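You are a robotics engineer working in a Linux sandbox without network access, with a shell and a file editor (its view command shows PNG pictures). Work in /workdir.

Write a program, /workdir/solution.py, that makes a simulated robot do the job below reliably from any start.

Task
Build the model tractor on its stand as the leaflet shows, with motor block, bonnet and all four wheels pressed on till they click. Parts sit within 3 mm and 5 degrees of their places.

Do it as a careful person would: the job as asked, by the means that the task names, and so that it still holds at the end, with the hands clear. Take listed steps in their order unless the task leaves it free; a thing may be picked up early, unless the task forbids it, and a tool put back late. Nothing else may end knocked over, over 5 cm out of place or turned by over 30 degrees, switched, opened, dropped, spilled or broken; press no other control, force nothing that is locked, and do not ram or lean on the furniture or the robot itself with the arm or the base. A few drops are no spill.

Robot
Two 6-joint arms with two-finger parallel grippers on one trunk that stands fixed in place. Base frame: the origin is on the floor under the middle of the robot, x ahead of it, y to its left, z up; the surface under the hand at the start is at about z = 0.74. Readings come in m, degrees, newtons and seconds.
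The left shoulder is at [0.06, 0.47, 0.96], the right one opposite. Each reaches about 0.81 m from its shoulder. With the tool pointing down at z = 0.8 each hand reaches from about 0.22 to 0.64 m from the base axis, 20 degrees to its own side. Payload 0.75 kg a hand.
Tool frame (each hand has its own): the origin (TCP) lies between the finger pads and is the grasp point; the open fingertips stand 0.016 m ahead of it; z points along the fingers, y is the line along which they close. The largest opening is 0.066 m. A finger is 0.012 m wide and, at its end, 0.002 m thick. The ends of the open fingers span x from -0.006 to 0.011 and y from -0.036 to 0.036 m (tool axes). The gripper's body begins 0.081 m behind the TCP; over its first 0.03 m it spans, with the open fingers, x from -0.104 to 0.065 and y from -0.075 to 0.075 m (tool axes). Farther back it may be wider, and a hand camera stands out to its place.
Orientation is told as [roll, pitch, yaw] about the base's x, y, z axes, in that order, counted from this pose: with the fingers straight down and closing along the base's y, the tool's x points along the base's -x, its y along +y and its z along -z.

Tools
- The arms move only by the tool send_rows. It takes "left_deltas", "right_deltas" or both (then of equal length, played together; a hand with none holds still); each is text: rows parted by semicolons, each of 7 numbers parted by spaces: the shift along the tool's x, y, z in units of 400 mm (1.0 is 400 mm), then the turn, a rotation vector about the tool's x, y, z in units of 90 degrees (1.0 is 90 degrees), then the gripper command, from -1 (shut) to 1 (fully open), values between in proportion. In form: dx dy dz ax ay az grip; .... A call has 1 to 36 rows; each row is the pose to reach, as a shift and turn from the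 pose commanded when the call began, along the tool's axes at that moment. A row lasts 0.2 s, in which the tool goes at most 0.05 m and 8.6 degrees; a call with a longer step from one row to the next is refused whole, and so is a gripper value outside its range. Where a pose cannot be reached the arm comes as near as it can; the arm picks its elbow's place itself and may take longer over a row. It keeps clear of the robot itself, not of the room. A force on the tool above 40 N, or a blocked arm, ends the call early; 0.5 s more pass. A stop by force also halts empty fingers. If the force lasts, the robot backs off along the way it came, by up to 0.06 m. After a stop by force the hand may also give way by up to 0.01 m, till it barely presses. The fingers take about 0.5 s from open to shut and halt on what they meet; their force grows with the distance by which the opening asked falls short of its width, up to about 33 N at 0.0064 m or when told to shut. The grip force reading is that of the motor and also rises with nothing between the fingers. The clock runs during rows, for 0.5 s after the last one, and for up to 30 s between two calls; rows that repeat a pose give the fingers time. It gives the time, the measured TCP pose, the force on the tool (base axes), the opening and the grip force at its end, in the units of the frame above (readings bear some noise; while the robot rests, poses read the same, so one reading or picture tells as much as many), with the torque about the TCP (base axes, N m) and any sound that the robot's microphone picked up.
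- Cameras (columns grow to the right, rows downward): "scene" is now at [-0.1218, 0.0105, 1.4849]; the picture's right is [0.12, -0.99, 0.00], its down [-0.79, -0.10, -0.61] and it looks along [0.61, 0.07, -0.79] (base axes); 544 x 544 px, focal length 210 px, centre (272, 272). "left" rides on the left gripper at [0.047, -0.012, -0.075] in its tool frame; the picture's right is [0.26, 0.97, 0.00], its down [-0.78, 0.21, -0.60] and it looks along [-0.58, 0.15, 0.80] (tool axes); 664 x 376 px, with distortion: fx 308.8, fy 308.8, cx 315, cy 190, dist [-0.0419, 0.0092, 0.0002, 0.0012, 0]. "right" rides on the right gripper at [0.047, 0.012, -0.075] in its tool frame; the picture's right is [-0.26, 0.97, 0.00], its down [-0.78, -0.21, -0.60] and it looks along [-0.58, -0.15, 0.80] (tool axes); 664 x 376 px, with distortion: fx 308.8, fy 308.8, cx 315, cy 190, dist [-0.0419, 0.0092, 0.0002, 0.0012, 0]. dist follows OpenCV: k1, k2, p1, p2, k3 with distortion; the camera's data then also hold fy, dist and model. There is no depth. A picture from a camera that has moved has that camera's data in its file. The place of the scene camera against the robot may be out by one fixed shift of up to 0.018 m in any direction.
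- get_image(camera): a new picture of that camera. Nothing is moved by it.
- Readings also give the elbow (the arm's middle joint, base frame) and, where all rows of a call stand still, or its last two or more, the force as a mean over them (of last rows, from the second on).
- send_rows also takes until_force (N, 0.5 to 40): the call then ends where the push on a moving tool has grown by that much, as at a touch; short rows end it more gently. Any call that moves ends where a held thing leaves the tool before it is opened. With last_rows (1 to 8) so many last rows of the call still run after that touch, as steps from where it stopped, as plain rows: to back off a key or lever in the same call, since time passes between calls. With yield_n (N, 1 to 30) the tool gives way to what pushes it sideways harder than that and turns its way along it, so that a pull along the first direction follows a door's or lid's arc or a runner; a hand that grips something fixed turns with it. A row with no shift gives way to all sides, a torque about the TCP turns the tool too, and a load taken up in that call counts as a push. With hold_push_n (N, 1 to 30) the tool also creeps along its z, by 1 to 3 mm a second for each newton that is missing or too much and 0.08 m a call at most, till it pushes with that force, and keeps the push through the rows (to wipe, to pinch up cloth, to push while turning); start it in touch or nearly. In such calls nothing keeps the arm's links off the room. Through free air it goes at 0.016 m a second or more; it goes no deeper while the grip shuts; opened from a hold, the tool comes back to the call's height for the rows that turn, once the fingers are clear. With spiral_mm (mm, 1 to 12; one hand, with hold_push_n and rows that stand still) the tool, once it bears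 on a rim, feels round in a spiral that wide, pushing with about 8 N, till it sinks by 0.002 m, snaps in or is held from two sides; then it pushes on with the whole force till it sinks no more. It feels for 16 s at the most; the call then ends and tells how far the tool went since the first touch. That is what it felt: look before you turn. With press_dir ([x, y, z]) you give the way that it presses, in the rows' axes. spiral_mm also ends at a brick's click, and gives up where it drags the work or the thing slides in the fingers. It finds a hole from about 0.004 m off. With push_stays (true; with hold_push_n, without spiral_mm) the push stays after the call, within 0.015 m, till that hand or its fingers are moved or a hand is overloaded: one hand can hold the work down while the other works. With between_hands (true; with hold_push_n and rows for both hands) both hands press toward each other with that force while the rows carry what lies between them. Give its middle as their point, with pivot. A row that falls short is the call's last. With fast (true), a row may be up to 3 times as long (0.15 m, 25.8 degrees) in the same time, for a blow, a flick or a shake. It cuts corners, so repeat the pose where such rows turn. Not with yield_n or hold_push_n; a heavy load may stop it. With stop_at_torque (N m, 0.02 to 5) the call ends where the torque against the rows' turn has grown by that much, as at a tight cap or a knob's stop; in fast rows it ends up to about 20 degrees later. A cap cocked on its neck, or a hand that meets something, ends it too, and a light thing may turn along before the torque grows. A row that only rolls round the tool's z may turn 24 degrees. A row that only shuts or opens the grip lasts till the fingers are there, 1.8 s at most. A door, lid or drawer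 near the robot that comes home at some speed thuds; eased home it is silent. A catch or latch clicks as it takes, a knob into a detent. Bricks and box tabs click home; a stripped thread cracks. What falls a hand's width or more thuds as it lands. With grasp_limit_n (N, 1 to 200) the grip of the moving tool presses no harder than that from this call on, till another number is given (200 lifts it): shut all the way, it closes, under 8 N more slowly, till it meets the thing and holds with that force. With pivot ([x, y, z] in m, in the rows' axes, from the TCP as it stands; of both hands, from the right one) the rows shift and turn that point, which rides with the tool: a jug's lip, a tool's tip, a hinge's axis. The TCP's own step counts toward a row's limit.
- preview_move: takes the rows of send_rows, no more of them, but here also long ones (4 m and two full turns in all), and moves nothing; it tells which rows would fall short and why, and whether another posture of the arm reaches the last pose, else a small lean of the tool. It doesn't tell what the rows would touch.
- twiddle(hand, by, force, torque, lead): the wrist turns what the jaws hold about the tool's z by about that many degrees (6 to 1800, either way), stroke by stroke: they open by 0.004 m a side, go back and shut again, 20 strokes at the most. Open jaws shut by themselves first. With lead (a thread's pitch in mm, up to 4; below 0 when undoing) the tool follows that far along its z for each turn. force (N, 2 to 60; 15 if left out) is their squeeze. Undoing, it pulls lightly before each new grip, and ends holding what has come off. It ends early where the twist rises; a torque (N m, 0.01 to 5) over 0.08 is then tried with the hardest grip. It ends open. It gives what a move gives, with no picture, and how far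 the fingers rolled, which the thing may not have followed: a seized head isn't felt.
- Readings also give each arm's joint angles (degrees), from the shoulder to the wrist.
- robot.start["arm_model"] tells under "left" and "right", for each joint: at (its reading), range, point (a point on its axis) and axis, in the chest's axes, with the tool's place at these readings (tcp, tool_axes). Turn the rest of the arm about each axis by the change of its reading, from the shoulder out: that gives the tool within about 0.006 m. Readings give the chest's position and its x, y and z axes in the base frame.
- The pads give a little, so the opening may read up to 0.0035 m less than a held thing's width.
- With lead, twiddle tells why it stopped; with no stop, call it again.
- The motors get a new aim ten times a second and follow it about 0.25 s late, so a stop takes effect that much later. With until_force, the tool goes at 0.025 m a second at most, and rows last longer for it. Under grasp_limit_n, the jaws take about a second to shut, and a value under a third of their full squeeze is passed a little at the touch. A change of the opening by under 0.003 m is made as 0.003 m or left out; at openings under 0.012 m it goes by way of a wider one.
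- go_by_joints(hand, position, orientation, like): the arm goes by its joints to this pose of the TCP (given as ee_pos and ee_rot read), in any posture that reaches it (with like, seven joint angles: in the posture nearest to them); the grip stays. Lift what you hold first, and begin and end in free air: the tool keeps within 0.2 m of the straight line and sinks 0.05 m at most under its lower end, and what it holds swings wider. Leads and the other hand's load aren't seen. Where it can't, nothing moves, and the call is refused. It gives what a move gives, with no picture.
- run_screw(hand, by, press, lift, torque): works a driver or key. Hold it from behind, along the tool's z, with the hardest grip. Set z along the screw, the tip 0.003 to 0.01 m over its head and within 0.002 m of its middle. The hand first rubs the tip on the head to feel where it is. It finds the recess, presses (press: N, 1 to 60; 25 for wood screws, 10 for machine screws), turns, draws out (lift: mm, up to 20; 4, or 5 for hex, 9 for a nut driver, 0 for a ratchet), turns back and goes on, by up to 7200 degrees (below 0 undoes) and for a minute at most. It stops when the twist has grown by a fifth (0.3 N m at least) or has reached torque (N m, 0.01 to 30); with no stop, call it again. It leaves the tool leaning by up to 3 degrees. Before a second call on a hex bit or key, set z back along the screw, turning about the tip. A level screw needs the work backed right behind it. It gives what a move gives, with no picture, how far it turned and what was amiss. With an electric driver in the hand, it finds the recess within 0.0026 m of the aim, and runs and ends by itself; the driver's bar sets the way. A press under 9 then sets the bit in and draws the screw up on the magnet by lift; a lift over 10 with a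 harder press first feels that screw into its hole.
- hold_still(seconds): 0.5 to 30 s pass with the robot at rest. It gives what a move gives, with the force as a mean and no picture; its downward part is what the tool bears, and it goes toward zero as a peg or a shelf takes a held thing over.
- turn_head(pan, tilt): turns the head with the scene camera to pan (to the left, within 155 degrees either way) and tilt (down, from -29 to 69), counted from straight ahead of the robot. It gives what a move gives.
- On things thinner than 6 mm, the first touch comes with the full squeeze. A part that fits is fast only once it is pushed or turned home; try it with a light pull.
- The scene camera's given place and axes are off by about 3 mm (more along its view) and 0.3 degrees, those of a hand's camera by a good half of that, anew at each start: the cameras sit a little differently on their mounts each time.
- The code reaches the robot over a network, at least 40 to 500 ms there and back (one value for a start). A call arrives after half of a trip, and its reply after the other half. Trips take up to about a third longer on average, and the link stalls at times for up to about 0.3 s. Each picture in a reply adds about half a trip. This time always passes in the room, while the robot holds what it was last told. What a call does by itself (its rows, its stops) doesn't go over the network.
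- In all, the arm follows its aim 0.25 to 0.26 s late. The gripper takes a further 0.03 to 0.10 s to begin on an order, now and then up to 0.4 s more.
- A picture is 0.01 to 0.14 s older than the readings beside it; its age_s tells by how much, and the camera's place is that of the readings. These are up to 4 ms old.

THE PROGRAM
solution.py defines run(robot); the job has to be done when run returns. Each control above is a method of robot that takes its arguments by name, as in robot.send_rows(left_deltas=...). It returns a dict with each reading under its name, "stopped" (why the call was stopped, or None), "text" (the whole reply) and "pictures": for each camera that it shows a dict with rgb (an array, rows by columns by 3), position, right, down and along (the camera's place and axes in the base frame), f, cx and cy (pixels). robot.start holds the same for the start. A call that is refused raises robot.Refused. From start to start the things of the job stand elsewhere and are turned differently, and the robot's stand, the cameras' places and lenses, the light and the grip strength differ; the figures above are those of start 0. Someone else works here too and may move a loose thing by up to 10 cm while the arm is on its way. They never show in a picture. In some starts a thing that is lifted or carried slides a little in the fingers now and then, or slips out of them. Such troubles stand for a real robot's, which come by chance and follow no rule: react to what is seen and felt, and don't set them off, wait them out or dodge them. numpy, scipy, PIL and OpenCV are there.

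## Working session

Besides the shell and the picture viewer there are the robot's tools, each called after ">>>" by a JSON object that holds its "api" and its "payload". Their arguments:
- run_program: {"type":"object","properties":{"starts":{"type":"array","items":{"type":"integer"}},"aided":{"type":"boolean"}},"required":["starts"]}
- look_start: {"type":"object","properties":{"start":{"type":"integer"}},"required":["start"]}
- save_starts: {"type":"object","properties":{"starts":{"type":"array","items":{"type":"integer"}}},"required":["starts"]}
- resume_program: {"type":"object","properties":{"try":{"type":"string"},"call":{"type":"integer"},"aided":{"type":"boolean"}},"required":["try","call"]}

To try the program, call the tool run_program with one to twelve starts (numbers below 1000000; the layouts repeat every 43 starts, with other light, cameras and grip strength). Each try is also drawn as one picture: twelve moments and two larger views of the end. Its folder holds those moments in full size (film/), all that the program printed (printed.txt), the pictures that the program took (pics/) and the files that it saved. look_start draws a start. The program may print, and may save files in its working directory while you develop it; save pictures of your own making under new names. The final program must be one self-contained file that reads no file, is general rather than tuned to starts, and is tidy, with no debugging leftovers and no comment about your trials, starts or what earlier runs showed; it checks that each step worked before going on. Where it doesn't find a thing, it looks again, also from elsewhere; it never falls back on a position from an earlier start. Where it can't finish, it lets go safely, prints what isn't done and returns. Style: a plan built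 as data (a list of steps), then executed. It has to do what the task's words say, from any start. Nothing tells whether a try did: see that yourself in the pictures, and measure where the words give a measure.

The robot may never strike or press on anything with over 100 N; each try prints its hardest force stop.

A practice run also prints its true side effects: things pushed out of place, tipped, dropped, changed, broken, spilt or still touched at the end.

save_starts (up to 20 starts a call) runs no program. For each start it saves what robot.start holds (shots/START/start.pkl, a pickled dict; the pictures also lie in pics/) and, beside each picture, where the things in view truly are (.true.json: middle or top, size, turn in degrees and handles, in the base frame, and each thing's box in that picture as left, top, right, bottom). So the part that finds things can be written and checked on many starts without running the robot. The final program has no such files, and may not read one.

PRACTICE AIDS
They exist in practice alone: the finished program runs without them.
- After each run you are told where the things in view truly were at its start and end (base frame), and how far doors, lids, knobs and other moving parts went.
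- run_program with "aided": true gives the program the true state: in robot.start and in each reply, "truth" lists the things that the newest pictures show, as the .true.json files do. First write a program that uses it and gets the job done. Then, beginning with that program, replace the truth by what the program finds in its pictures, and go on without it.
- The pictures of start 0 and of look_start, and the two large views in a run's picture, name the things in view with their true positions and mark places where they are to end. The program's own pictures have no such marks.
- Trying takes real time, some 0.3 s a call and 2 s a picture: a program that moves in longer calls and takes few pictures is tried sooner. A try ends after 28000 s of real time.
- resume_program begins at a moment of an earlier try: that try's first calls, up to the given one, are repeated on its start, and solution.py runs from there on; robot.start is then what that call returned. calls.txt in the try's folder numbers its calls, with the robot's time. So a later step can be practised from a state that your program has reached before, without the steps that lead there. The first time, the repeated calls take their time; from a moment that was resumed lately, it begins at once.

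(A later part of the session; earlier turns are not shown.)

```bash
cd /workdir && cat src/i_skills.py src/j_handle.py
```

```text
# ---------------------------------------------------------------- looking and moving

WIDE_SEARCH = (14, 10, 8, 5, 3, 2, 2)


class Trouble(Exception):
    """A step cannot be done as things stand."""


class Bench:
    """The robot at the table: what it knows of the things, and how it looks at them and moves among them."""

    def __init__(self, robot, kinds):
        self.rig = Rig(robot)
        self.belief, self.arms = self.rig.belief, self.rig.arms
        self.chassis = Thing(self.belief, CHASSIS)
        self.parts = [Thing(self.belief, kind) for kind in kinds]
        self.ground, self.floor, self.far = Ground(), np.full(CELLS.shape[:2], TABLE + 100), 640.0

    @property
    def things(self):
        """All that is known to stand somewhere; fitted parts count as part of the chassis."""
        return [thing for thing in (self.chassis, *self.parts) if thing.found and thing.place is None]

    def load(self, arm):
        return next((thing for thing in self.things if thing.parent is arm), None)

    def space(self, without, hand=None, far=0.0):
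        clouds = [apply(thing.pose, thing.model.shell) for thing in self.things if thing is not without]
        if hand:
            clouds.append(apply(hand.pose, hand_model(round(hand.gap)).shell[::3]))
        return Space(clouds, self.floor, max(far, self.far))

    def drive(self, arm, orders, pace):
        """Commands joint angles, and notices when the hand loses its load. True if the motion was stopped."""
        stopped, load = self.rig.command(arm, orders, pace), self.load(arm)
        if load and arm.gap < load.held_gap - 7:
            load.hand_to(None)
            load.found = False
            raise Trouble(f'the {load.kind.name} slipped out of the fingers')
        return stopped

    def move(self, arm, path, pace):
        return self.drive(arm, arm.orders_for([arm.angles(tool) for tool in path]), pace)

    def creep(self, arm, goal):
        """A short leg through free air. The next one counts from where the hand has truly come to rest."""
        if not self.move(arm, [goal], 6.0) and apart(arm.pose, goal)[0] < 6:
            arm.anchor()

    def travel(self, arm, goal):
        self.rig.resync(arm)
        load = self.load(arm)
        bodies = [(hand_model(round(max(arm.gap, arm.opening))), np.eye(4))] + ([(load.model, load.local)] if load else [])
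        path = self.space(load, self.rig.other(arm), max(arm.pose[0, 3], goal[0, 3]) + 40).route(arm, goal, bodies)
        if path is None:
            raise Trouble('there is no free way for the hand')
        arm.trim = np.zeros(6)
        if self.drive(arm, arm.orders_for(path), 30.0 if load else 42.0) or apart(arm.pose, goal)[0] > 16:
            arm.lose_aim()
            raise Trouble('the hand was held up on its way')
        arm.anchor()

    def park(self, arm):
        home = shift(300, arm.side * 360, 1020) @ pointing(-arm.side * 20)
        if apart(arm.pose, home)[0] > 40:
            self.travel(arm, home)

    def viewpoint(self, arm, point, distance, azimuth=0.0, lean=0.0, roll=0.0):
        """A free tool pose, as near as may be to the one asked for, that shows the point between the fingertips."""
        eye = arm.camera.local[:3, 3]
        sight = unit(np.array([0, 0, 15.0]) - eye)
        space = self.space(self.load(arm), self.rig.other(arm), point[0] + 20)
        options = itertools.product((0, 12, 24, 36, 48), (1, 0.75, 0.5, 0), (0, 30, 70, 120))
        for more_lean, share, farther in sorted(options, key=lambda o: o[0] + (1 - o[1]) * 35 + o[2] * 0.4):
            turned = pointing(bearing(arm, point) + azimuth * share, lean + more_lean, roll * share)
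            tool = shift(*point) @ turned @ shift(*-(eye + sight * (distance + farther)))
            if arm.spare(tool) > 4 and space.room(hand_model(WIDEST), tool) > 12:
                return tool
        raise Trouble('there is no place to look from')

    def look(self, arm, point, distance, **direction):
        viewpoint = self.viewpoint(arm, np.array(point, float), distance, **direction)
        if arm.opening < WIDEST:
            self.rig.grip(arm, WIDEST)
        self.travel(arm, viewpoint)
        return self.rig.picture(arm)

    def measure(self, arm, picture, thing, jumps=(), spans=(8, 5, 3, 2, 2), least=0.25, others=(), start=None):
        """Fits the thing to the picture and, if enough of its edges are found, takes that in.
        jumps: other poses that it may have gone to unnoticed; one is believed if it fits clearly better."""
        expected, covariance, _ = self.belief.relation(arm.camera, thing)
        view = inverse(arm.camera.pose)
        others = [(other.model, view @ other.pose) for other in others]
        fit = fit_edges(picture, thing.model, expected, covariance, spans, start, others)
        if len(jumps):
            loose = thing.own(spread(4, 8), thing.level)
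            rivals = [fit_edges(picture, thing.model, view @ jump, covariance + loose, spans, None, others) for jump in jumps]
            rival = max(rivals, key=lambda rival: rival.support * min(rival.edges, 0.8 * fit.edges + 10))
            if rival.support > max(1.12 * fit.support + 0.02, least):
                thing.loosen(spread(4, 8), thing.level)
                fit = fit_edges(picture, thing.model, expected, covariance + loose, (3, 2), rival.in_camera, others)
        if fit.support < least:
            return False
        self.belief.absorb(arm.camera, thing, fit)
        picture.pose = arm.camera.pose
        return True

    def check_fingers(self, arm, picture):
        """Learns from the fingers' outline how the camera sits on the hand."""
        picture.blocked[:] = np.inf
        expected, covariance, _ = self.belief.relation(arm.camera, arm)
        fit = fit_edges(picture, finger_model(round(arm.gap, 1)), expected, covariance, (14, 10, 6, 3, 2))
        fit.information = fit.information * 0.3
        self.belief.absorb(arm.camera, arm, fit)
        self.rig.develop(arm, picture)

    def level_chassis(self, where, mm, degrees):
        """Starts afresh from the knowledge that the stand is flat on the table, near this pose."""
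        where = shift(*where[:2, 3], TABLE) @ turn(Z, heading(where))
        self.chassis.restart(None, where, spread((mm, mm, 0.4), (0.05, 0.05, degrees)), where)

    def seek_chassis(self, arm, picture):
        """Finds the chassis on its blue plate in a picture, however it is turned."""
        chassis, grid = self.chassis, picture.grid(4)
        blue = likeness(picture.tones(cv2.blur(picture.rgb, (5, 5))[grid[..., 1], grid[..., 0]]), COLOUR_NAMES.index('blue'))
        points = picture.ground(grid[(blue > 0.3) & picture.shows(grid)].tolist() + [[0, 0]])
        points = points[(points[:, 0] > 220) & (points[:, 0] < 680) & (abs(points[:, 1]) < 200)]
        if len(points) < 60:
            return False
        centre = chassis.pose[:3, 3] if chassis.found else np.median(points, axis=0)
        yaws = heading(chassis.pose) + np.arange(-32, 33, 8) if chassis.found else range(0, 360, 8)
        view = inverse(picture.pose)
        window = Window(picture, apply(view, centre + Z * 44), 190, 4.0)
        guesses = sorted((window.match(chassis.model, view @ shift(*centre) @ turn(Z, yaw)) for yaw in yaws),
                         key=lambda guess: -guess[0])
        fits = [fit_edges(picture, chassis.model, guess, spread(12, 5), (14, 12, *WIDE_SEARCH[1:])) for _, guess in guesses[:5]]
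        best = max(fits, key=lambda fit: fit.support)
        if not chassis.found:
            self.level_chassis(picture.pose @ best.in_camera, 40, 10)
        seen = best.edges > 200 and self.measure(arm, picture, chassis, (), (4, 3, 2, 2), 0.3, start=best.in_camera)
        chassis.found |= seen
        return seen

    def calibrate(self, arm):
        """Finds the chassis and, by seeing it from several sides, the arm's own errors."""
        self.park(self.rig.other(arm))
        for point in ((450, 0), (380, 0), (520, 0), (450, 60), (450, -60)):
            picture = self.look(arm, self.chassis.middle if self.chassis.found else (*point, 770), 290, azimuth=arm.side * 20)
            self.check_fingers(arm, picture)
            if self.seek_chassis(arm, picture):
                break
        else:
            raise Trouble('the chassis is not to be seen')
        for azimuth, lean, roll in ((0, 0, 0), (0, 10, 50), (0, 10, -50), (arm.side * 40, 25, 0), (0, 20, -arm.side * 100)):
            picture = self.look(arm, self.chassis.middle, 200, azimuth=azimuth, lean=lean, roll=roll)
            if not self.measure(arm, picture, self.chassis, spans=WIDE_SEARCH, least=0.35):
                self.seek_chassis(arm, picture)

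    def refind_chassis(self, arms):
        """Measures the chassis anew after it may have been shifted."""
        self.level_chassis(self.chassis.pose, 40, 10)
        for arm in arms:
            self.park(self.rig.other(arm))
            views = ({}, {'lean': 15, 'roll': 50}, {'lean': 15, 'roll': -50})
            if not any(self.seek_chassis(arm, self.look(arm, self.chassis.middle, 220, **view)) for view in views):
                raise Trouble('the chassis is not to be seen')

    def survey(self):
        """Looks over both sides of the table, maps it, and finds the parts that are still to be fitted."""
        pictures = []
        for arm in self.arms[::-1]:
            self.park(self.rig.other(arm))
            for x, y in ((370, 90), (470, 170), (610, 160), (600, 340), (460, 370), (310, 400), (300, 230)):
                pictures.append(self.look(arm, (x, arm.side * y, BOARD), 270).without(self.things))
                self.ground.add(pictures[-1])
        self.floor, self.far = self.ground.heights(), self.ground.front + 385
        for part in sorted(self.parts, key=lambda part: EASIEST_FIRST.index(part.kind)):
            if not part.found and self.spot(part, pictures):
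                for picture in pictures:
                    picture.block(part.model, part.pose)

    def spot(self, part, pictures, near=None):
        """Seeks a part anywhere in these pictures."""
        sightings = []
        for point in candidates(pictures, part.kind, self.ground.front, 9):
            search = Search(pictures, part.kind, point)
            if search.pictures and (near is None or np.linalg.norm((point - near)[:2]) < 160):
                sightings = ranked(sightings + [search.refined(search.guesses(2))])
                if sightings[0].support > 0.36:
                    break
        part.found = bool(sightings) and sightings[0].support > 0.2
        if part.found:
            part.restart(None, sightings[0].pose, spread(4, 6), sightings[0].pose)
        return part.found

    def nearer_arm(self, point):
        return min(self.arms, key=lambda arm: np.linalg.norm(arm.shoulder - point))

    def close_search(self, arm, part, views):
        others = [thing for thing in self.things if thing is not part]
        pictures = [self.look(arm, part.middle, 135 + part.model.reach, **view).without(others) for view in views]
        search = Search(pictures, part.kind, part.middle)
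        return search if len(search.pictures) == len(views) else None, pictures[-1]

    def inspect(self, part):
        """Makes sure from close pictures how a part lies. False if it is not where it was last seen."""
        arm = self.nearer_arm(part.middle)
        self.park(self.rig.other(arm))
        azimuths, leans = np.array([40.0, -25.0]) * arm.side * (-1) ** part.failures, (18, 3)
        if part.kind in WHEELS:
            along = np.degrees(np.arctan2(part.pose[1, 2], part.pose[0, 2])) - bearing(arm, part.middle)
            azimuths, leans = np.clip(wrap(along + np.array([0, 180])), -70, 70), (15, 15)
        search, picture = self.close_search(arm, part, [{'azimuth': a, 'lean': b} for a, b in zip(azimuths, leans)])
        ways = search.right_way_round(search.refined([Sighting(0, part.pose), *search.guesses(5)])) if search else []
        if not ways or ways[0].support < 0.22:
            return False
        ways = [way for way in ways if way.score > 0.85 * ways[0].score]
        if len(ways) > 1:
            search, picture = self.close_search(arm, part, [{'lean': 5, 'roll': side * 125} for side in SIDES])
            if search:
                again = [search.polished(way.pose) for way in ways]
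                ways = ranked(replace(new, score=old.score + new.score) for old, new in zip(ways, again))
        best = ways[0].pose
        if len(ways) > 1 and part.failures % 2 and part.kind.alike(best, part.pose, 30):
            best = ways[1].pose
        part.restart(arm.camera, inverse(arm.camera.pose) @ best, spread(1.2, 1.5), best @ shift(*part.model.middle))
        part.hand_to(None)
        self.measure(arm, picture, part, spans=(3, 2, 2), least=0.2)
        self.settle(part)
        return True

    def settle(self, thing):
        """Takes in that a thing's lowest point touches the table or a board."""
        foot = min(thing.model.extremes, key=lambda point: apply(thing.pose, point)[2])
        at, up = apply(thing.pose, foot), thing.pose[2, :3]
        levels = {min(BOARD, self.floor[cell_of(at + step * 9)]) for step in (X, -X, Y, -Y)}
        miss = min((level - at[2] for level in levels), key=abs)
        if abs(miss) < 6:
            self.belief.constrain(None, thing, [np.r_[up, np.cross(foot, up)]], [miss], [0.8])

    def locate(self, part):
        """Finds a part where it was, else round about, else anywhere on the table."""
        if part.found and self.inspect(part):
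            return
        point, part.found = np.r_[part.middle[:2], BOARD], False
        if np.linalg.norm(point[:2]) > 100:
            arm = self.nearer_arm(point)
            self.park(self.rig.other(arm))
            pictures = [self.look(arm, point + step, 280).without(self.things) for step in circle(65, 4)]
            if self.spot(part, pictures, point) and self.inspect(part):
                return
        part.found = False
        self.survey()
        if not (part.found and self.inspect(part)):
            part.found = False
            raise Trouble(f'the {part.kind.name} is not to be seen')


# ---------------------------------------------------------------- handling the parts


class Handler(Bench):
    """Picks parts up, sets them down, and turns them over on the table where it must."""

    def pick(self, part, hold):
        arm, grasp = hold.arm, inverse(part.pose) @ hold.tool
        self.park(self.rig.other(arm))
        space = self.space(part, far=part.middle[0] + 30)
        arm.opening = max((min(WIDEST, hold.width + more) for more in (20, 14, 8)),
                          key=lambda gap: min(4, space.room(hand_model(gap), hold.tool)))
        self.travel(arm, hold.tool @ shift(z=-32))
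        part.loosen(spread((1, 1, 0.2), (0.3, 0.3, 1)), part.level)
        if not self.measure(arm, self.rig.picture(arm), part, least=0.2):
            raise Trouble(f'the {part.kind.name} is no longer where it was')
        goal = part.pose @ grasp
        for back in (23, 15):
            self.creep(arm, goal @ shift(z=-back))
        self.move(arm, [goal], 5.0)
        if apart(arm.pose, goal)[0] > 5:
            self.move(arm, [goal @ shift(z=-30)], 10.0)
            raise Trouble(f'the fingers did not get round the {part.kind.name}')
        self.rig.grip(arm, 0)
        if not -6 < arm.gap - hold.width < 4:
            self.let_go(arm, part)
            raise Trouble(f'the fingers did not close on the {part.kind.name} as they should')
        self.take_over(arm, part, grasp)

    def take_over(self, arm, part, grasp):
        """The fingers have centred the part and squared it with their pads."""
        part.source, part.held_gap = part.pose, arm.gap
        part.hand_to(arm)
        part.loosen(spread((0.6, 4, 0.6), (5, 2, 5)), arm.pose @ shift(*FINGERTIP))
        contact = grasp @ shift(*FINGERTIP)
        misses = -untwist(shift(*-FINGERTIP) @ part.local @ contact)
        self.belief.constrain(arm, part, adjoint(inverse(contact))[[1, 3, 5]], misses[[1, 3, 5]], (0.5, 0.04, 0.025))

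    def watch_load(self, arm, picture):
        """Sees how the part sits in the fingers now, even if it has slid."""
        part, tips = self.load(arm), arm.pose @ shift(*FINGERTIP)
        part.loosen(spread((0.4, 0.1, 0.4), (0.3, 1.5, 0.3)), tips)
        slides = [tips @ shift(x, 0, z) @ turn(Y, degrees) @ inverse(tips) @ part.pose
                  for x, z, degrees in ((0, 0, 0), (4, 0, 0), (-4, 0, 0), (0, 5, 0), (0, 0, 14), (0, 0, -14))]
        return self.measure(arm, picture, part, slides, least=0.18)

    def let_go(self, arm, part):
        """Opens as far as there is room, and draws the fingers back."""
        if part.parent is arm:
            part.hand_to(None)
        space, tool = self.space(part, far=part.middle[0] + 30), arm.pose
        self.rig.grip(arm, max((min(WIDEST, round(arm.gap) + more) for more in (16, 11, 7, 5)),
                               key=lambda gap: min(1.5, space.room(hand_model(gap), tool))))
        self.move(arm, [tool @ shift(z=-32)], 8.0)

    def put(self, part, where):
        """Sets a held part down at this pose."""
        arm = part.parent
        self.park(self.rig.other(arm))
        self.travel(arm, moved(where @ inverse(part.local), Z * 25))
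        self.watch_load(arm, self.rig.picture(arm))
        goal = where @ inverse(part.local)
        for height in (15, 7):
            self.creep(arm, moved(goal, Z * height))
        self.move(arm, [moved(goal, -Z * 2.5)], 3.0)
        self.let_go(arm, part)
        part.loosen(spread(1.5, 3), part.level)

    def stops_for(self, part):
        """Poses on plain ground, well away from everything, in which the part would rest safely."""
        clear = np.ones(CELLS.shape[:2], np.uint8)
        clear[cell_of(self.space(part).points)] = 0
        level, clear = self.ground.level_room(), cv2.distanceTransform(clear, cv2.DIST_L2, 5) * CELL
        worth = np.minimum(level - 0.8 * part.model.reach, 15) + np.minimum(clear - part.model.reach, 45)
        worth[(level < 0.8 * part.model.reach + 4) | (clear < part.model.reach + 12) | (abs(CELLS[..., 1]) > 400)
              | (abs(CELLS[..., 0] - self.ground.front - 200) > 145)] = 0
        for _ in range(12):
            cell = np.unravel_index(worth.argmax(), worth.shape)
            if worth[cell] <= 0:
                break
            for lying, tipping in part.kind.rests:
                for turned in part.kind.unlike([turn(Z, yaw) @ lying for yaw in range(0, 360, 20)] if tipping > 8.5 else [], 7):
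                    yield part.kind.standing(turned, *CELLS[cell], self.floor[cell]), 250 / tipping + (60 - worth[cell]) / 3
            worth[np.linalg.norm(CELLS - CELLS[cell], axis=2) < 80] = 0

    def planner(self, part, goal):
        return Planner(self.arms, part.kind, goal, lambda: self.stops_for(part), self.space(part, far=part.middle[0] + 30))

    def set_aside(self, part, planner):
        """Puts a held part where it can best be taken again; a wheel goes back into its cradle."""
        stop = NO_HOLD if part.kind in WHEELS and part.failures else planner.stop(part.parent, part.grasp)
        self.put(part, stop.where if stop.arm else part.source)

    def fetch(self, part, place):
        """Gets the part into a hand so that it can be put on its place, and gives that hold."""
        for _ in range(4):
            on_pegs = part.parent is self.chassis
            if on_pegs:
                part.hand_to(None)
            else:
                self.locate(part)
            planner = self.planner(part, self.chassis.pose @ place)
            hold = planner.pick(part.pose)
            if hold.arm is None:
                raise Trouble(f'there is no way to take the {part.kind.name}')
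            self.pick(part, hold)
            self.move(hold.arm, [moved(hold.arm.pose, 30 * (part.pose[:3, 2] if on_pegs else Z))], 8.0)
            self.watch_load(hold.arm, self.rig.picture(hold.arm))
            last = planner.to_goal(hold.arm, part.grasp)
            if last.arm:
                return last
            self.set_aside(part, planner)
        raise Trouble(f'the {part.kind.name} could not be brought into a usable grip')
```

```bash
cd /workdir && cat src/k_build.py src/l_plan.py; cat dev/hooks.py dev/hooks2.py dev/x5.py dev/build.py dev/lg.sh
```

```text
# ---------------------------------------------------------------- building


class Fitting:
    """A held part at its place on the tractor. Heights count from that place, out along the pegs."""

    def __init__(self, bench, part, place):
        self.bench, self.rig, self.part, self.place = bench, bench.rig, part, place
        self.arm, self.helper = part.parent, bench.rig.other(part.parent)
        self.tip, self.clicks_before = part.kind.travel, bench.rig.clicks

    @property
    def where(self):
        return self.bench.chassis.pose @ self.place

    @property
    def way(self):
        return self.where[:3, 2]

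    @property
    def offset(self):
        return inverse(self.where) @ self.part.pose

    @property
    def height(self):
        return self.offset[2, 3]

    @property
    def clicked(self):
        return self.rig.clicks > self.clicks_before

    def tool_at(self, height, aside=0.0):
        return self.where @ shift(*Z * height + aside) @ inverse(self.part.local)

    def watch(self):
        """Measures the part and the chassis from the hand that holds it. True if the chassis was seen."""
        picture = self.rig.picture(self.arm)
        self.bench.watch_load(self.arm, picture)
        return self.bench.watch_chassis(self.arm, picture, self.part)

    def witness(self):
        """Measures both from the other hand; it looks at a wheel's inner face."""
        bench, point = self.bench, self.where[:3, 3] + self.way * 15
        azimuth = wrap(heading(swing(X, self.way)) - bearing(self.helper, point)) if self.part.kind in WHEELS else 0.0
        with suppress(Trouble):
            picture = bench.look(self.helper, point, 190, azimuth=azimuth, lean=27)
            self.part.loosen(spread(0.7, 0.7), self.part.level)
            return (bench.watch_chassis(self.helper, picture, self.part)
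                    and bench.measure(self.helper, picture, self.part, others=[bench.chassis]))

    def push(self, newtons, radius=0.0, centred=False):
        """Pushes along the pegs, circling meanwhile round the present spot or round the place."""
        arm, point = self.arm, self.part.local[:3, 3]
        middle = arm.angles(self.tool_at(self.height)) if centred else arm.joints
        order = arm.orders_for([middle])[-1] + arm.sag(-self.way * newtons, point)
        steps = circle(radius * np.linspace(0.3, 1.7, 17).clip(0, 1), 17, 2) @ self.where[:3, :3].T if radius else []
        laps = [order + arm.sway(step, point, self.way) + arm.sag(0.2 * step, point) for step in steps]
        self.bench.drive(arm, [order, *laps, order], 5.0)

    def engage(self):
        """Lowers the part from just over the pegs and feels for them. True if it has gone on."""
        for clearance in (9, 4):
            self.bench.creep(self.arm, self.tool_at(self.tip + clearance))
        spiral = zip(self.tip + np.linspace(2, -3, 12), circle(1.2, 12, 1.5))
        self.bench.move(self.arm, [self.tool_at(*turn) for turn in spiral] + [self.tool_at(self.tip - 5)], 3.0)
        for radius in (2.0, 3.5, 5.0):
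            if self.height > self.tip - 3.2:
                self.push(3, radius, centred=True)
        return self.height <= self.tip - 3.2

    def slide_on(self):
        """True if the part has gone all the way down, or as far as its catch."""
        self.bench.move(self.arm, [self.tool_at(-1.0)], 2.5)
        for newtons, radius in ((4, 1.0), (7, 2.5)):
            if not self.clicked and (newtons < 5 or self.height > 2.5):
                self.push(newtons, radius)
        self.relax()
        self.watch()
        return self.clicked or self.height < (4.5 if self.part.kind.clicks else 2.5)

    def relax(self):
        self.bench.move(self.arm, [self.arm.pose], 4.0)

    def brace_pose(self):
        """Where the other hand's shut fingertips can hold the stand's plate down, across from a wheel."""
        chassis, (x, y) = self.bench.chassis, self.place[:2, 3]
        tools, costs = [], []
        for along in (0, 25, -25, 50, -50, 75, -75):
            spot = apply(chassis.pose, (np.clip(x + along, -92, 92), -np.sign(y) * 52, 8))
            for turned in itertools.product(range(0, 360, 30), (0, 15, 30, 45), range(0, 360, 45)):
                tools.append(shift(*spot) @ pointing(*turned) @ shift(*-FINGERTIP))
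                costs.append(0.3 * abs(along) + max(0, self.bench.ground.front + 10 - spot[0]))
        costs, space = costs + strain(self.helper, np.array(tools), 0.01), self.bench.space(None, self.arm)
        for index in np.argsort(costs)[:np.isfinite(costs).sum()]:
            if space.room(hand_model(0), moved(tools[index], Z * 10)) > 7:
                return tools[index]

    @contextmanager
    def stand_held(self):
        """A wheel is pressed on from the side, so meanwhile the other hand keeps the stand from sliding."""
        bench, helper = self.bench, self.helper
        tool = self.brace_pose() if self.part.kind in WHEELS and not self.clicked else None
        if tool is None:
            yield
            return
        self.rig.grip(helper, 0)
        bench.travel(helper, moved(tool, Z * 14) @ shift(z=-14))
        bench.creep(helper, moved(tool, Z * 10))
        bench.move(helper, [moved(tool, -Z * 2)], 4.0)
        bench.drive(helper, [helper.orders_for([helper.joints])[-1] + helper.sag(self.way * 4 - Z * 18, FINGERTIP)], 6.0)
        try:
            yield
        finally:
            bench.move(helper, [helper.pose, moved(tool, Z * 14) @ shift(z=-14)], 8.0)

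    def press_home(self):
        """Pushes harder and harder till the part clicks."""
        with self.stand_held():
            start = self.height
            for newtons in (9, 12, 15, 18, 21, 24, 27):
                if not self.clicked and self.height > start - 6:
                    self.push(newtons)
            self.relax()
        return self.clicked

    def carry_out(self):
        bench, name = self.bench, self.part.kind.name
        bench.park(self.helper)
        bench.travel(self.arm, self.tool_at(self.tip + 16))
        for attempt in range(3):
            seen = self.watch()
            if attempt or not seen or self.part.kind is REAR_WHEEL:
                seen = self.witness() or seen
            if not seen:
                raise Trouble('the chassis is not where it was')
            if self.engage() and self.slide_on() and (not self.part.kind.clicks or self.press_home()):
                return
            bench.move(self.arm, [moved(self.arm.pose, self.way * (self.tip + 14 - self.height))], 5.0)
            self.rig.resync(self.arm)
            self.arm.anchor()
        raise Trouble(f'the {name} does not go on')


class Builder(Handler):
    """The steps of the job."""

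    def take_stock(self):
        for arm in self.arms:
            self.calibrate(arm)
        self.survey()

    def stand_goal(self):
        """Where the stand should be: near the robot, clear of the boards, with its nose in a hand's reach."""
        stand, nearest = self.chassis, max(350.0, self.ground.front + 72)
        obstacles = np.vstack([CELLS[self.ground.boards], self.space(stand).points[:, :2]])

        def clearance(where):
            beyond = abs(apply(inverse(where), np.c_[obstacles, np.zeros(len(obstacles))])[:, :2]) - (105, 62)
            return beyond.max(1).min(initial=20)

        def cost(step):
            where = moved(stand.pose, step)
            nose = where @ shift(88, 0, 80) @ pointing(180, 12)
            reach = max(arm.spare(nose @ turn(Z, roll)) for arm in self.arms for roll in (0, 180))
            room = min(clearance(moved(stand.pose, step * share)) for share in (0.25, 0.5, 0.75, 1))
            return (max(0, 25 - reach) + 0.4 * max(0, where[0, 3] - nearest) + 0.1 * abs(where[1, 3]) + 0.1 * abs(step[1])
                    + 2 * max(0, min(10, clearance(stand.pose)) - room) + 12 * step.any())

        back = min(0, nearest - stand.pose[0, 3])
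        return moved(stand.pose, min([np.zeros(3)] + [np.array([back, aside, 0]) for aside in range(-60, 61, 10)], key=cost))

    def draw_stand(self):
        """Slides the stand over the table to where the hands can work on all of the tractor."""
        stand, goal = self.chassis, self.stand_goal()
        step = (goal - stand.pose)[:3, 3]
        if not step.any():
            return
        planner = self.planner(stand, goal)
        hold = planner.cheapest_pick(stand.pose, planner.finish)
        if hold.arm is None:
            raise Trouble('there is no way to take hold of the stand')
        arm, newtons = hold.arm, 6.0
        self.pick(stand, hold)
        for _ in range(20):
            left = (goal - stand.pose)[:3, 3] @ unit(step)
            if left < 7:
                break
            aim = moved(goal @ inverse(stand.local), -unit(step) * max(0, left - 25))
            self.drive(arm, [arm.orders_for([arm.angles(aim)])[-1] + arm.sag(unit(step) * newtons + Z * 4, FINGERTIP)], 8.0)
            newtons = np.clip(newtons + 0.25 * (aim - arm.pose)[:3, 3] @ unit(step), 0, 18)
        self.move(arm, [arm.pose], 5.0)
        self.let_go(arm, stand)
        self.refind_chassis(self.arms)
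        if apart(stand.pose, goal)[0] > 30:
            raise Trouble('the stand did not follow the hand')

    def watch_chassis(self, arm, picture, part):
        self.chassis.loosen(spread((0.2, 0.2, 0), (0, 0, 0.1)), self.chassis.pose)
        return self.measure(arm, picture.without([part]), self.chassis, spans=(10, 6, 4, 3, 2, 2))

    def mount(self, part, place):
        """Notes that a part is on its place, or with None that it is not."""
        part.place = place
        fitted = [solid.at(part.place) for part in self.parts if part.place is not None for solid in part.model.solids]
        self.chassis.model = Model(CHASSIS.model.solids + fitted)

    def pictures_of(self, point, arm):
        """Pictures of a point on the tractor, one after the other, at first from where this hand is."""
        if arm:
            yield arm, self.rig.picture(arm)
        nearer = self.nearer_arm(point)
        for arm, roll in ((nearer, 0), (self.rig.other(nearer), 0), (nearer, 90 * nearer.side)):
            self.park(self.rig.other(arm))
            yield arm, self.look(arm, point, 165, lean=12, roll=roll)

    def sits(self, part, place, arm=None):
        """Whether pictures show a part on its place. If not, the part is left with the pose that they show."""
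        shifts = [shift(z=4), shift(z=8)] + [turn(Z, 180)] * (part.kind.turns == 1)
        astray = 0
        for arm, picture in self.pictures_of(apply(self.chassis.pose @ place, part.model.middle), arm):
            where = self.chassis.pose @ place
            part.restart(self.chassis, place, spread((0.5, 0.5, 1.5), 1.5), where)
            if self.watch_chassis(arm, picture, part) and self.measure(
                    arm, picture, part, [where @ step for step in shifts], least=0.2, others=[self.chassis]):
                offset = inverse(place) @ part.local
                if np.linalg.norm(offset[:3, 3]) < 2.5 and angle(offset[:3, 2], Z) < 5 and part.kind.alike(offset, np.eye(4), 30):
                    return True
                astray += 1
                if astray == 2:
                    return False
        part.hand_to(None)
        return False

    def fit(self, kind, place):
        """Takes the nearest loose part of this kind and puts it on its place."""
        part = min((part for part in self.parts if part.kind is kind and part.place is None),
                   key=lambda part: np.linalg.norm(part.middle - apply(self.chassis.pose, place[:3, 3])))
        try:
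            hold = self.fetch(part, place)
            place = inverse(self.chassis.pose) @ hold.where
            Fitting(self, part, place).carry_out()
            self.let_go(hold.arm, part)
            if not kind.clicks and not self.sits(part, place, hold.arm):
                raise Trouble(f'the {kind.name} does not sit on its place')
        except Trouble:
            part.failures += 1
            with suppress(Trouble):
                if part.parent in self.arms and part.found:
                    self.set_aside(part, self.planner(part, self.chassis.pose @ place))
            raise
        self.mount(part, place)
        if kind in WHEELS:
            self.refind_chassis([hold.arm])

    def check_all(self):
        """Looks once more at each part that is not held by a catch, and puts it back if it has come off."""
        for part in self.parts:
            place = part.place
            if not part.kind.clicks:
                self.mount(part, None)
                if self.sits(part, place):
                    self.mount(part, place)
                else:
                    self.fit(part.kind, place)

    def recover(self):
        """Frees the hands after trouble, and makes sure of the chassis."""
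        for arm in self.arms:
            part = self.load(arm)
            if part is self.chassis:
                self.let_go(arm, part)
            elif part:
                self.put(part, part.source)
        if self.chassis.found:
            self.refind_chassis([self.nearer_arm(self.chassis.middle)])

    def carry_out(self, step):
        """True if the step was done, in however many attempts."""
        for _ in range(ATTEMPTS):
            try:
                step.action(self, *step.details)
                return True
            except Trouble as trouble:
                print(f'{step.name}: {trouble}')
                with suppress(Trouble):
                    self.recover()
        return False

    def withdraw(self):
        for arm in self.arms:
            with suppress(Trouble):
                self.park(arm)


# ---------------------------------------------------------------- the plan

ATTEMPTS = 5


@dataclass
class Step:
    name: str
    action: callable
    details: tuple = ()


def fit(kind, place, side=''):
    """The step that puts one part on its place, which is given in the tractor's axes."""
    return Step(f'fit the {side}{kind.name}', Builder.fit, (kind, place))


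ON_DASH, ON_BONNET = shift(-20.0, 0, 80.2), shift(31.5, 0, 96.0)

PLAN = [
    Step('find the chassis and the parts', Builder.take_stock),
    Step('draw the stand within reach', Builder.draw_stand),
    fit(MOTOR, shift(23.0, 0, 66.0)),
    fit(GRILLE, shift(64.3, 0, 66.0)),
    fit(DASH, ON_DASH),
    fit(BONNET, ON_BONNET),
    fit(REAR_WHEEL, shift(-61.0, 38.0, 66.0) @ turn(X, -90), 'left '),
    fit(REAR_WHEEL, shift(-61.0, -38.0, 66.0) @ turn(X, 90), 'right '),
    fit(FRONT_WHEEL, shift(58.3, 36.0, 48.0) @ turn(X, -90), 'left '),
    fit(FRONT_WHEEL, shift(58.3, -36.0, 48.0) @ turn(X, 90), 'right '),
    fit(BALLAST, shift(87.7, 0, 56.0)),
    fit(SEAT, shift(-60.6, 0, 80.2)),
    fit(MUDGUARD, shift(-61.0, 27.3, 80.2), 'left '),
    fit(MUDGUARD, shift(-61.0, -27.3, 80.2) @ turn(Z, 180), 'right '),
    fit(ROLL_BAR, shift(-86.3, 0, 80.2)),
    fit(STEERING_WHEEL, ON_DASH @ COLUMN),
    fit(AIR_CLEANER, ON_BONNET @ shift(-16.3, -4.6, 14)),
    fit(EXHAUST, ON_BONNET @ shift(18.7, 4.6, 14)),
    Step('check the whole tractor', Builder.check_all),
]


def run(robot):
    builder = Builder(robot, [step.details[0] for step in PLAN if step.action is Builder.fit])
    undone = list(itertools.dropwhile(builder.carry_out, PLAN))
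    builder.withdraw()
    print('Not done: ' + ', '.join(step.name for step in undone) if undone else 'The tractor is built.')


# ================================================================ dev hooks
import builtins, pickle, time, os, sys, traceback, copy, glob
np.set_printoptions(precision=2, suppress=True, linewidth=170)
LOG = dict(calls=[], pics=[], fits=[], marks=[], base=0)
_out = open('dev.txt', 'w', buffering=1)
def ncall(): return LOG['base'] + len(LOG['calls'])
def say(*a):
    builtins.print('%4.0f #%d' % (LOG.get('t', 0), ncall()), *[np.round(x, 2) if isinstance(x, float) else x for x in a], file=_out)
class Proxy:
    def __init__(s, r): s.r = r; s.start = r.start; s.Refused = r.Refused; s.truth = {}; s.all_truth = []
    def __getattr__(s, name):
        def call(**kw):
            rep = getattr(s.r, name)(**kw)
            LOG['calls'].append((name, kw, {k: v for k, v in rep.items() if k != 'pictures'}))
            LOG['t'] = rep.get('time_s', LOG.get('t', 0))
            if name != 'get_image': LOG['last'] = LOG['calls'][-1][2]
            if rep.get('truth') is not None: s.truth = rep['truth']; s.all_truth += list(s.truth)
            extra = [l for l in rep['text'].split('\n') if l.strip() and not l.startswith(('left_', 'right_', 'left joints', 'right joints', 'chest', 'time_s', 'head pan', 'stops so far'))]
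            if extra and name != 'get_image': say('   >>', ' | '.join(extra)[:400])
            if name == 'get_image': LOG['pics'].append(dict(pic={k: v for k, v in rep['pictures'][kw['camera']].items() if k != 'rgb'}, cam=kw['camera'], truth=rep.get('truth'), call=ncall(), fits=[]))
            return rep
        return call
_develop = Rig.develop
def develop(self, arm, picture):
    _develop(self, arm, picture)
    if LOG['pics']: LOG['pics'][-1].update(pose=picture.pose, white=picture.white, gap=arm.gap, mount=arm.camera.local, read=arm.read, tool=arm.pose, other=(self.other(arm).pose, self.other(arm).gap))
    picture.number = len(LOG['pics']) - 1
    return picture
Rig.develop = develop
_absorb = Belief.absorb
def absorb(self, viewer, frame, fit):
    exp, cov, _ = self.relation(viewer, frame); name = frame.kind.name if hasattr(frame, 'kind') else 'fingers'
    c = shift(*frame.model.middle) if hasattr(frame, 'model') else np.eye(4)
    d = untwist(inverse(exp @ c) @ fit.in_camera @ c)
    _absorb(self, viewer, frame, fit)
    if not fit.edges: return
    LOG['pics'][-1]['fits'].append((name, fit.in_camera, fit.support)); LOG['pics'][-1]['pose2'] = viewer.pose
    say('  saw', viewer.parent.name[0], name, fit.support, fit.edges, d[:3].round(1), np.degrees(d[3:]).round(1))
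Belief.absorb = absorb
class Pk(pickle.Pickler):
    def persistent_id(s, o):
        if isinstance(o, Proxy): return 'robot'
        if isinstance(o, type) and globals().get(o.__name__) is o and o.__module__ == Rig.__module__: return o.__name__
        if isinstance(o, Kind): return next(k for k, v in globals().items() if v is o)
def checkpoint(state, tag):
    Pk(open(f'ck_{ncall()}.pkl', 'wb')).dump(state); say('CHECKPOINT', tag, ncall())
def restore(robot, run, call):
    class U(pickle.Unpickler):
        def persistent_load(s, k): return robot if k == 'robot' else globals()[k]
    LOG['base'] = call
    return U(open(glob.glob(f'/workdir/runs/{run}*/ck_{call}.pkl')[0], 'rb')).load()
def guarded(fn):
    def run(robot):
        t = time.time(); c = time.process_time()
        try: fn(Proxy(robot))
        except Exception: say(traceback.format_exc()); builtins.print('EXC', traceback.format_exc()[-80:])
        finally:
            pickle.dump(LOG, open('log.pkl', 'wb')); say('real', time.time() - t, 'cpu', time.process_time() - c)
    return run
NAMES={'grey motor block':MOTOR,'radiator grille':GRILLE,'dash and fuel tank':DASH,'teal bonnet':BONNET,'rear tractor wheel':REAR_WHEEL,'front tractor wheel':FRONT_WHEEL,'front ballast':BALLAST,'brown tractor seat':SEAT,'mudguard':MUDGUARD,'roll bar':ROLL_BAR,'steering wheel':STEERING_WHEEL,'air cleaner':AIR_CLEANER,'exhaust stack':EXHAUST,'tractor chassis on its stand':CHASSIS}
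def brief(x):
    if isinstance(x,Thing): return f'{x.kind.name}@{x.middle.round()} tilt{angle(x.pose[:3,2],Z):.0f} yaw{heading(x.pose):.0f}'
    if isinstance(x,Arm): return x.name
    if isinstance(x,Hold): return f'Hold({x.cost:.0f} {x.arm.name} w{x.width} tcp{x.tool[:3,3].round()} z{x.tool[:3,2].round(2)} x{x.tool[:3,0].round(1)} inpart z{(inverse(x.where)@x.tool)[:3,2].round(1)} y{(inverse(x.where)@x.tool)[:3,1].round(1)} p{(inverse(x.where)@x.tool)[:3,3].round()})' if x.arm else 'NOHOLD'
    if isinstance(x,(bool,np.bool_,float,int,str)): return str(x)
    if isinstance(x,tuple): return ','.join(map(brief,x))
    return ''
def truth_near(robot,thing):
    ts=[t for t in robot.truth if NAMES.get(t['name']) is thing.kind]
    if not ts: return ''
    t=min(ts,key=lambda t:np.linalg.norm(np.array(t['centre'])*1000-thing.middle))
    return f"TRUE{(np.array(t['centre'])*1000-thing.middle).round()} tilt{t.get('tilt')} yaw{wrap(t.get('yaw',0)-90):.0f}"
def traced(cls,name):
    f=getattr(cls,name)
    def g(self,*a,**k):
        t=time.process_time()
        r=f(self,*a,**k)
        say('<',name,brief(r),*[brief(x)+(' '+truth_near(self.rig.robot,x) if name in('inspect','sits') else '') for x in a if isinstance(x,Thing)],'cpu%.1f'%(time.process_time()-t)); return r
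    setattr(cls,name,g)
for n in('pick','put','inspect','survey','spot','sits','refind_chassis'): traced(Builder,n)
for n in('pick','stop'): traced(Planner,n)
def offs(f):
    o=f.offset; return f'{o[:3,3].round(1)} r{np.degrees(log_rot(o)).round(1)}'
def traced_f(name):
    f=getattr(Fitting,name)
    def g(self,*a,**k):
        r=f(self,*a,**k); rep=LOG['last']
        say('   f.'+name,*a,brief(r),offs(self),'F',np.round(rep[self.arm.name+'_ft_force']),'CLICK' if self.clicked else ''); return r
    setattr(Fitting,name,g)
for n in('watch','witness','push','engage','slide_on','press_home'): traced_f(n)
_bp=Fitting.brace_pose
def brace_pose(self):
    t=_bp(self); say('   brace',None if t is None else (apply(inverse(self.bench.chassis.pose)@t,FINGERTIP).round(),t[:3,2].round(2))); return t
Fitting.brace_pose=brace_pose
_fco=Fitting.carry_out
def fco(self):
    say('  FITTING',self.part.kind.name,self.arm.name,'z',self.tool_at(0)[:3,2].round(2),'x',self.tool_at(0)[:3,0].round(1)); return _fco(self)
Fitting.carry_out=fco
_creep=Bench.creep
def creep(self,arm,goal):
    _creep(self,arm,goal); say('     creep',(apply(arm.pose,FINGERTIP)-apply(goal,FINGERTIP)).round(1),'%.1f'%apart(arm.pose,goal)[1])
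Bench.creep=creep
_measure=Bench.measure
def measure(self,arm,picture,thing,*a,**k):
    before=inverse(arm.camera.pose)@thing.pose
    r=_measure(self,arm,picture,thing,*a,**k)
    LOG['pics'][picture.number].setdefault('tried',[]).append((thing.kind.name,before,inverse(arm.camera.pose)@thing.pose,r,[(p.kind.name,p.place) for p in self.parts if p.place is not None] if thing is self.chassis else []))
    if not r: say('  NOT SEEN',arm.name,thing.kind.name)
    return r
Bench.measure=measure
_rwr=Search.right_way_round
def rwr(self,s):
    ways=_rwr(self,s); say('   ways',*['%.0f/%.2f'%(w.score,w.support) for w in ways[:4]]); return ways
Search.right_way_round=rwr
_grip=Rig.grip
def grip(self,arm,o): _grip(self,arm,o); say('     grip',o,'gap',arm.gap,LOG['last'][arm.name+'_finger_force'])
Rig.grip=grip
_sg=Builder.stand_goal
def sg(self): g=_sg(self); say('stand',self.chassis.pose[:3,3],heading(self.chassis.pose),'->',g[:3,3],'front',self.ground.front); return g
Builder.stand_goal=sg
def print(*a): say('TROUBLE' if ':' in a[0] else '',*a)
def quick_spot(self,part,pictures,near=None):
    taken=[p.middle for p in self.parts if p.found]
    pts=[np.array(t['centre'])*1000 for t in self.rig.robot.all_truth[::-1] if NAMES.get(t['name']) is part.kind]
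    pts=[p for p in pts if all(np.linalg.norm(p-q)>25 for q in taken)]
    if not pts or near is not None: return _spot(self,part,pictures,near)
    search=Search(pictures,part.kind,pts[0])
    if not search.pictures: return False
    best=search.refined(search.guesses(2)); part.found=True
    part.restart(None,best.pose,spread(4,6),best.pose); return True
_spot=Builder.spot
def dev_run(robot,b=None,first=0,last=99):
    b=b or Builder(robot,[s.details[0] for s in PLAN if s.action is Builder.fit]); bad=[]
    for i,step in list(enumerate(PLAN))[first:last]:
        say('=====',i,step.name)
        if step.action is Builder.check_all and bad: break
        if not b.carry_out(step):
            bad.append(step.name); say('FAILED',step.name)
            if i<2: break
        checkpoint(b,str(i))
    b.withdraw(); say('END',bad)
Builder.spot=quick_spot
ATTEMPTS=3
run=guarded(dev_run)
import sys; sys.path.insert(0,'/workdir/dev')
from lib import *
s=src()
if len(sys.argv)>1:
    s+=open(D+'dev/hooks.py').read()+'\n'+''.join(open(D+'dev/'+f).read()+'\n' for f in sys.argv[1:])
open(D+'solution.py','w').write(s); compile(s,'solution.py','exec'); print('built',s.count('\n'),'lines')
#!/bin/bash
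# lg.sh RUN a b [grep -v pattern]: log lines for calls a..b
awk -v a=$2 -v b=$3 '{n=substr($2,2)+0; if ($2 ~ /^#/ && n>=a && n<=b) print}' /workdir/runs/$1/dev.txt | grep -vE "${4:- saw |creep|grip|CHECKP}" | sed -E 's/^ *[0-9]+ //; s/  +/ /g; s/\[ /[/g; s/ \]/]/g; s/([0-9])\.([] ])/\1\2/g; s/ cpu[0-9.]+//' | cut -c1-${5:-210}
```

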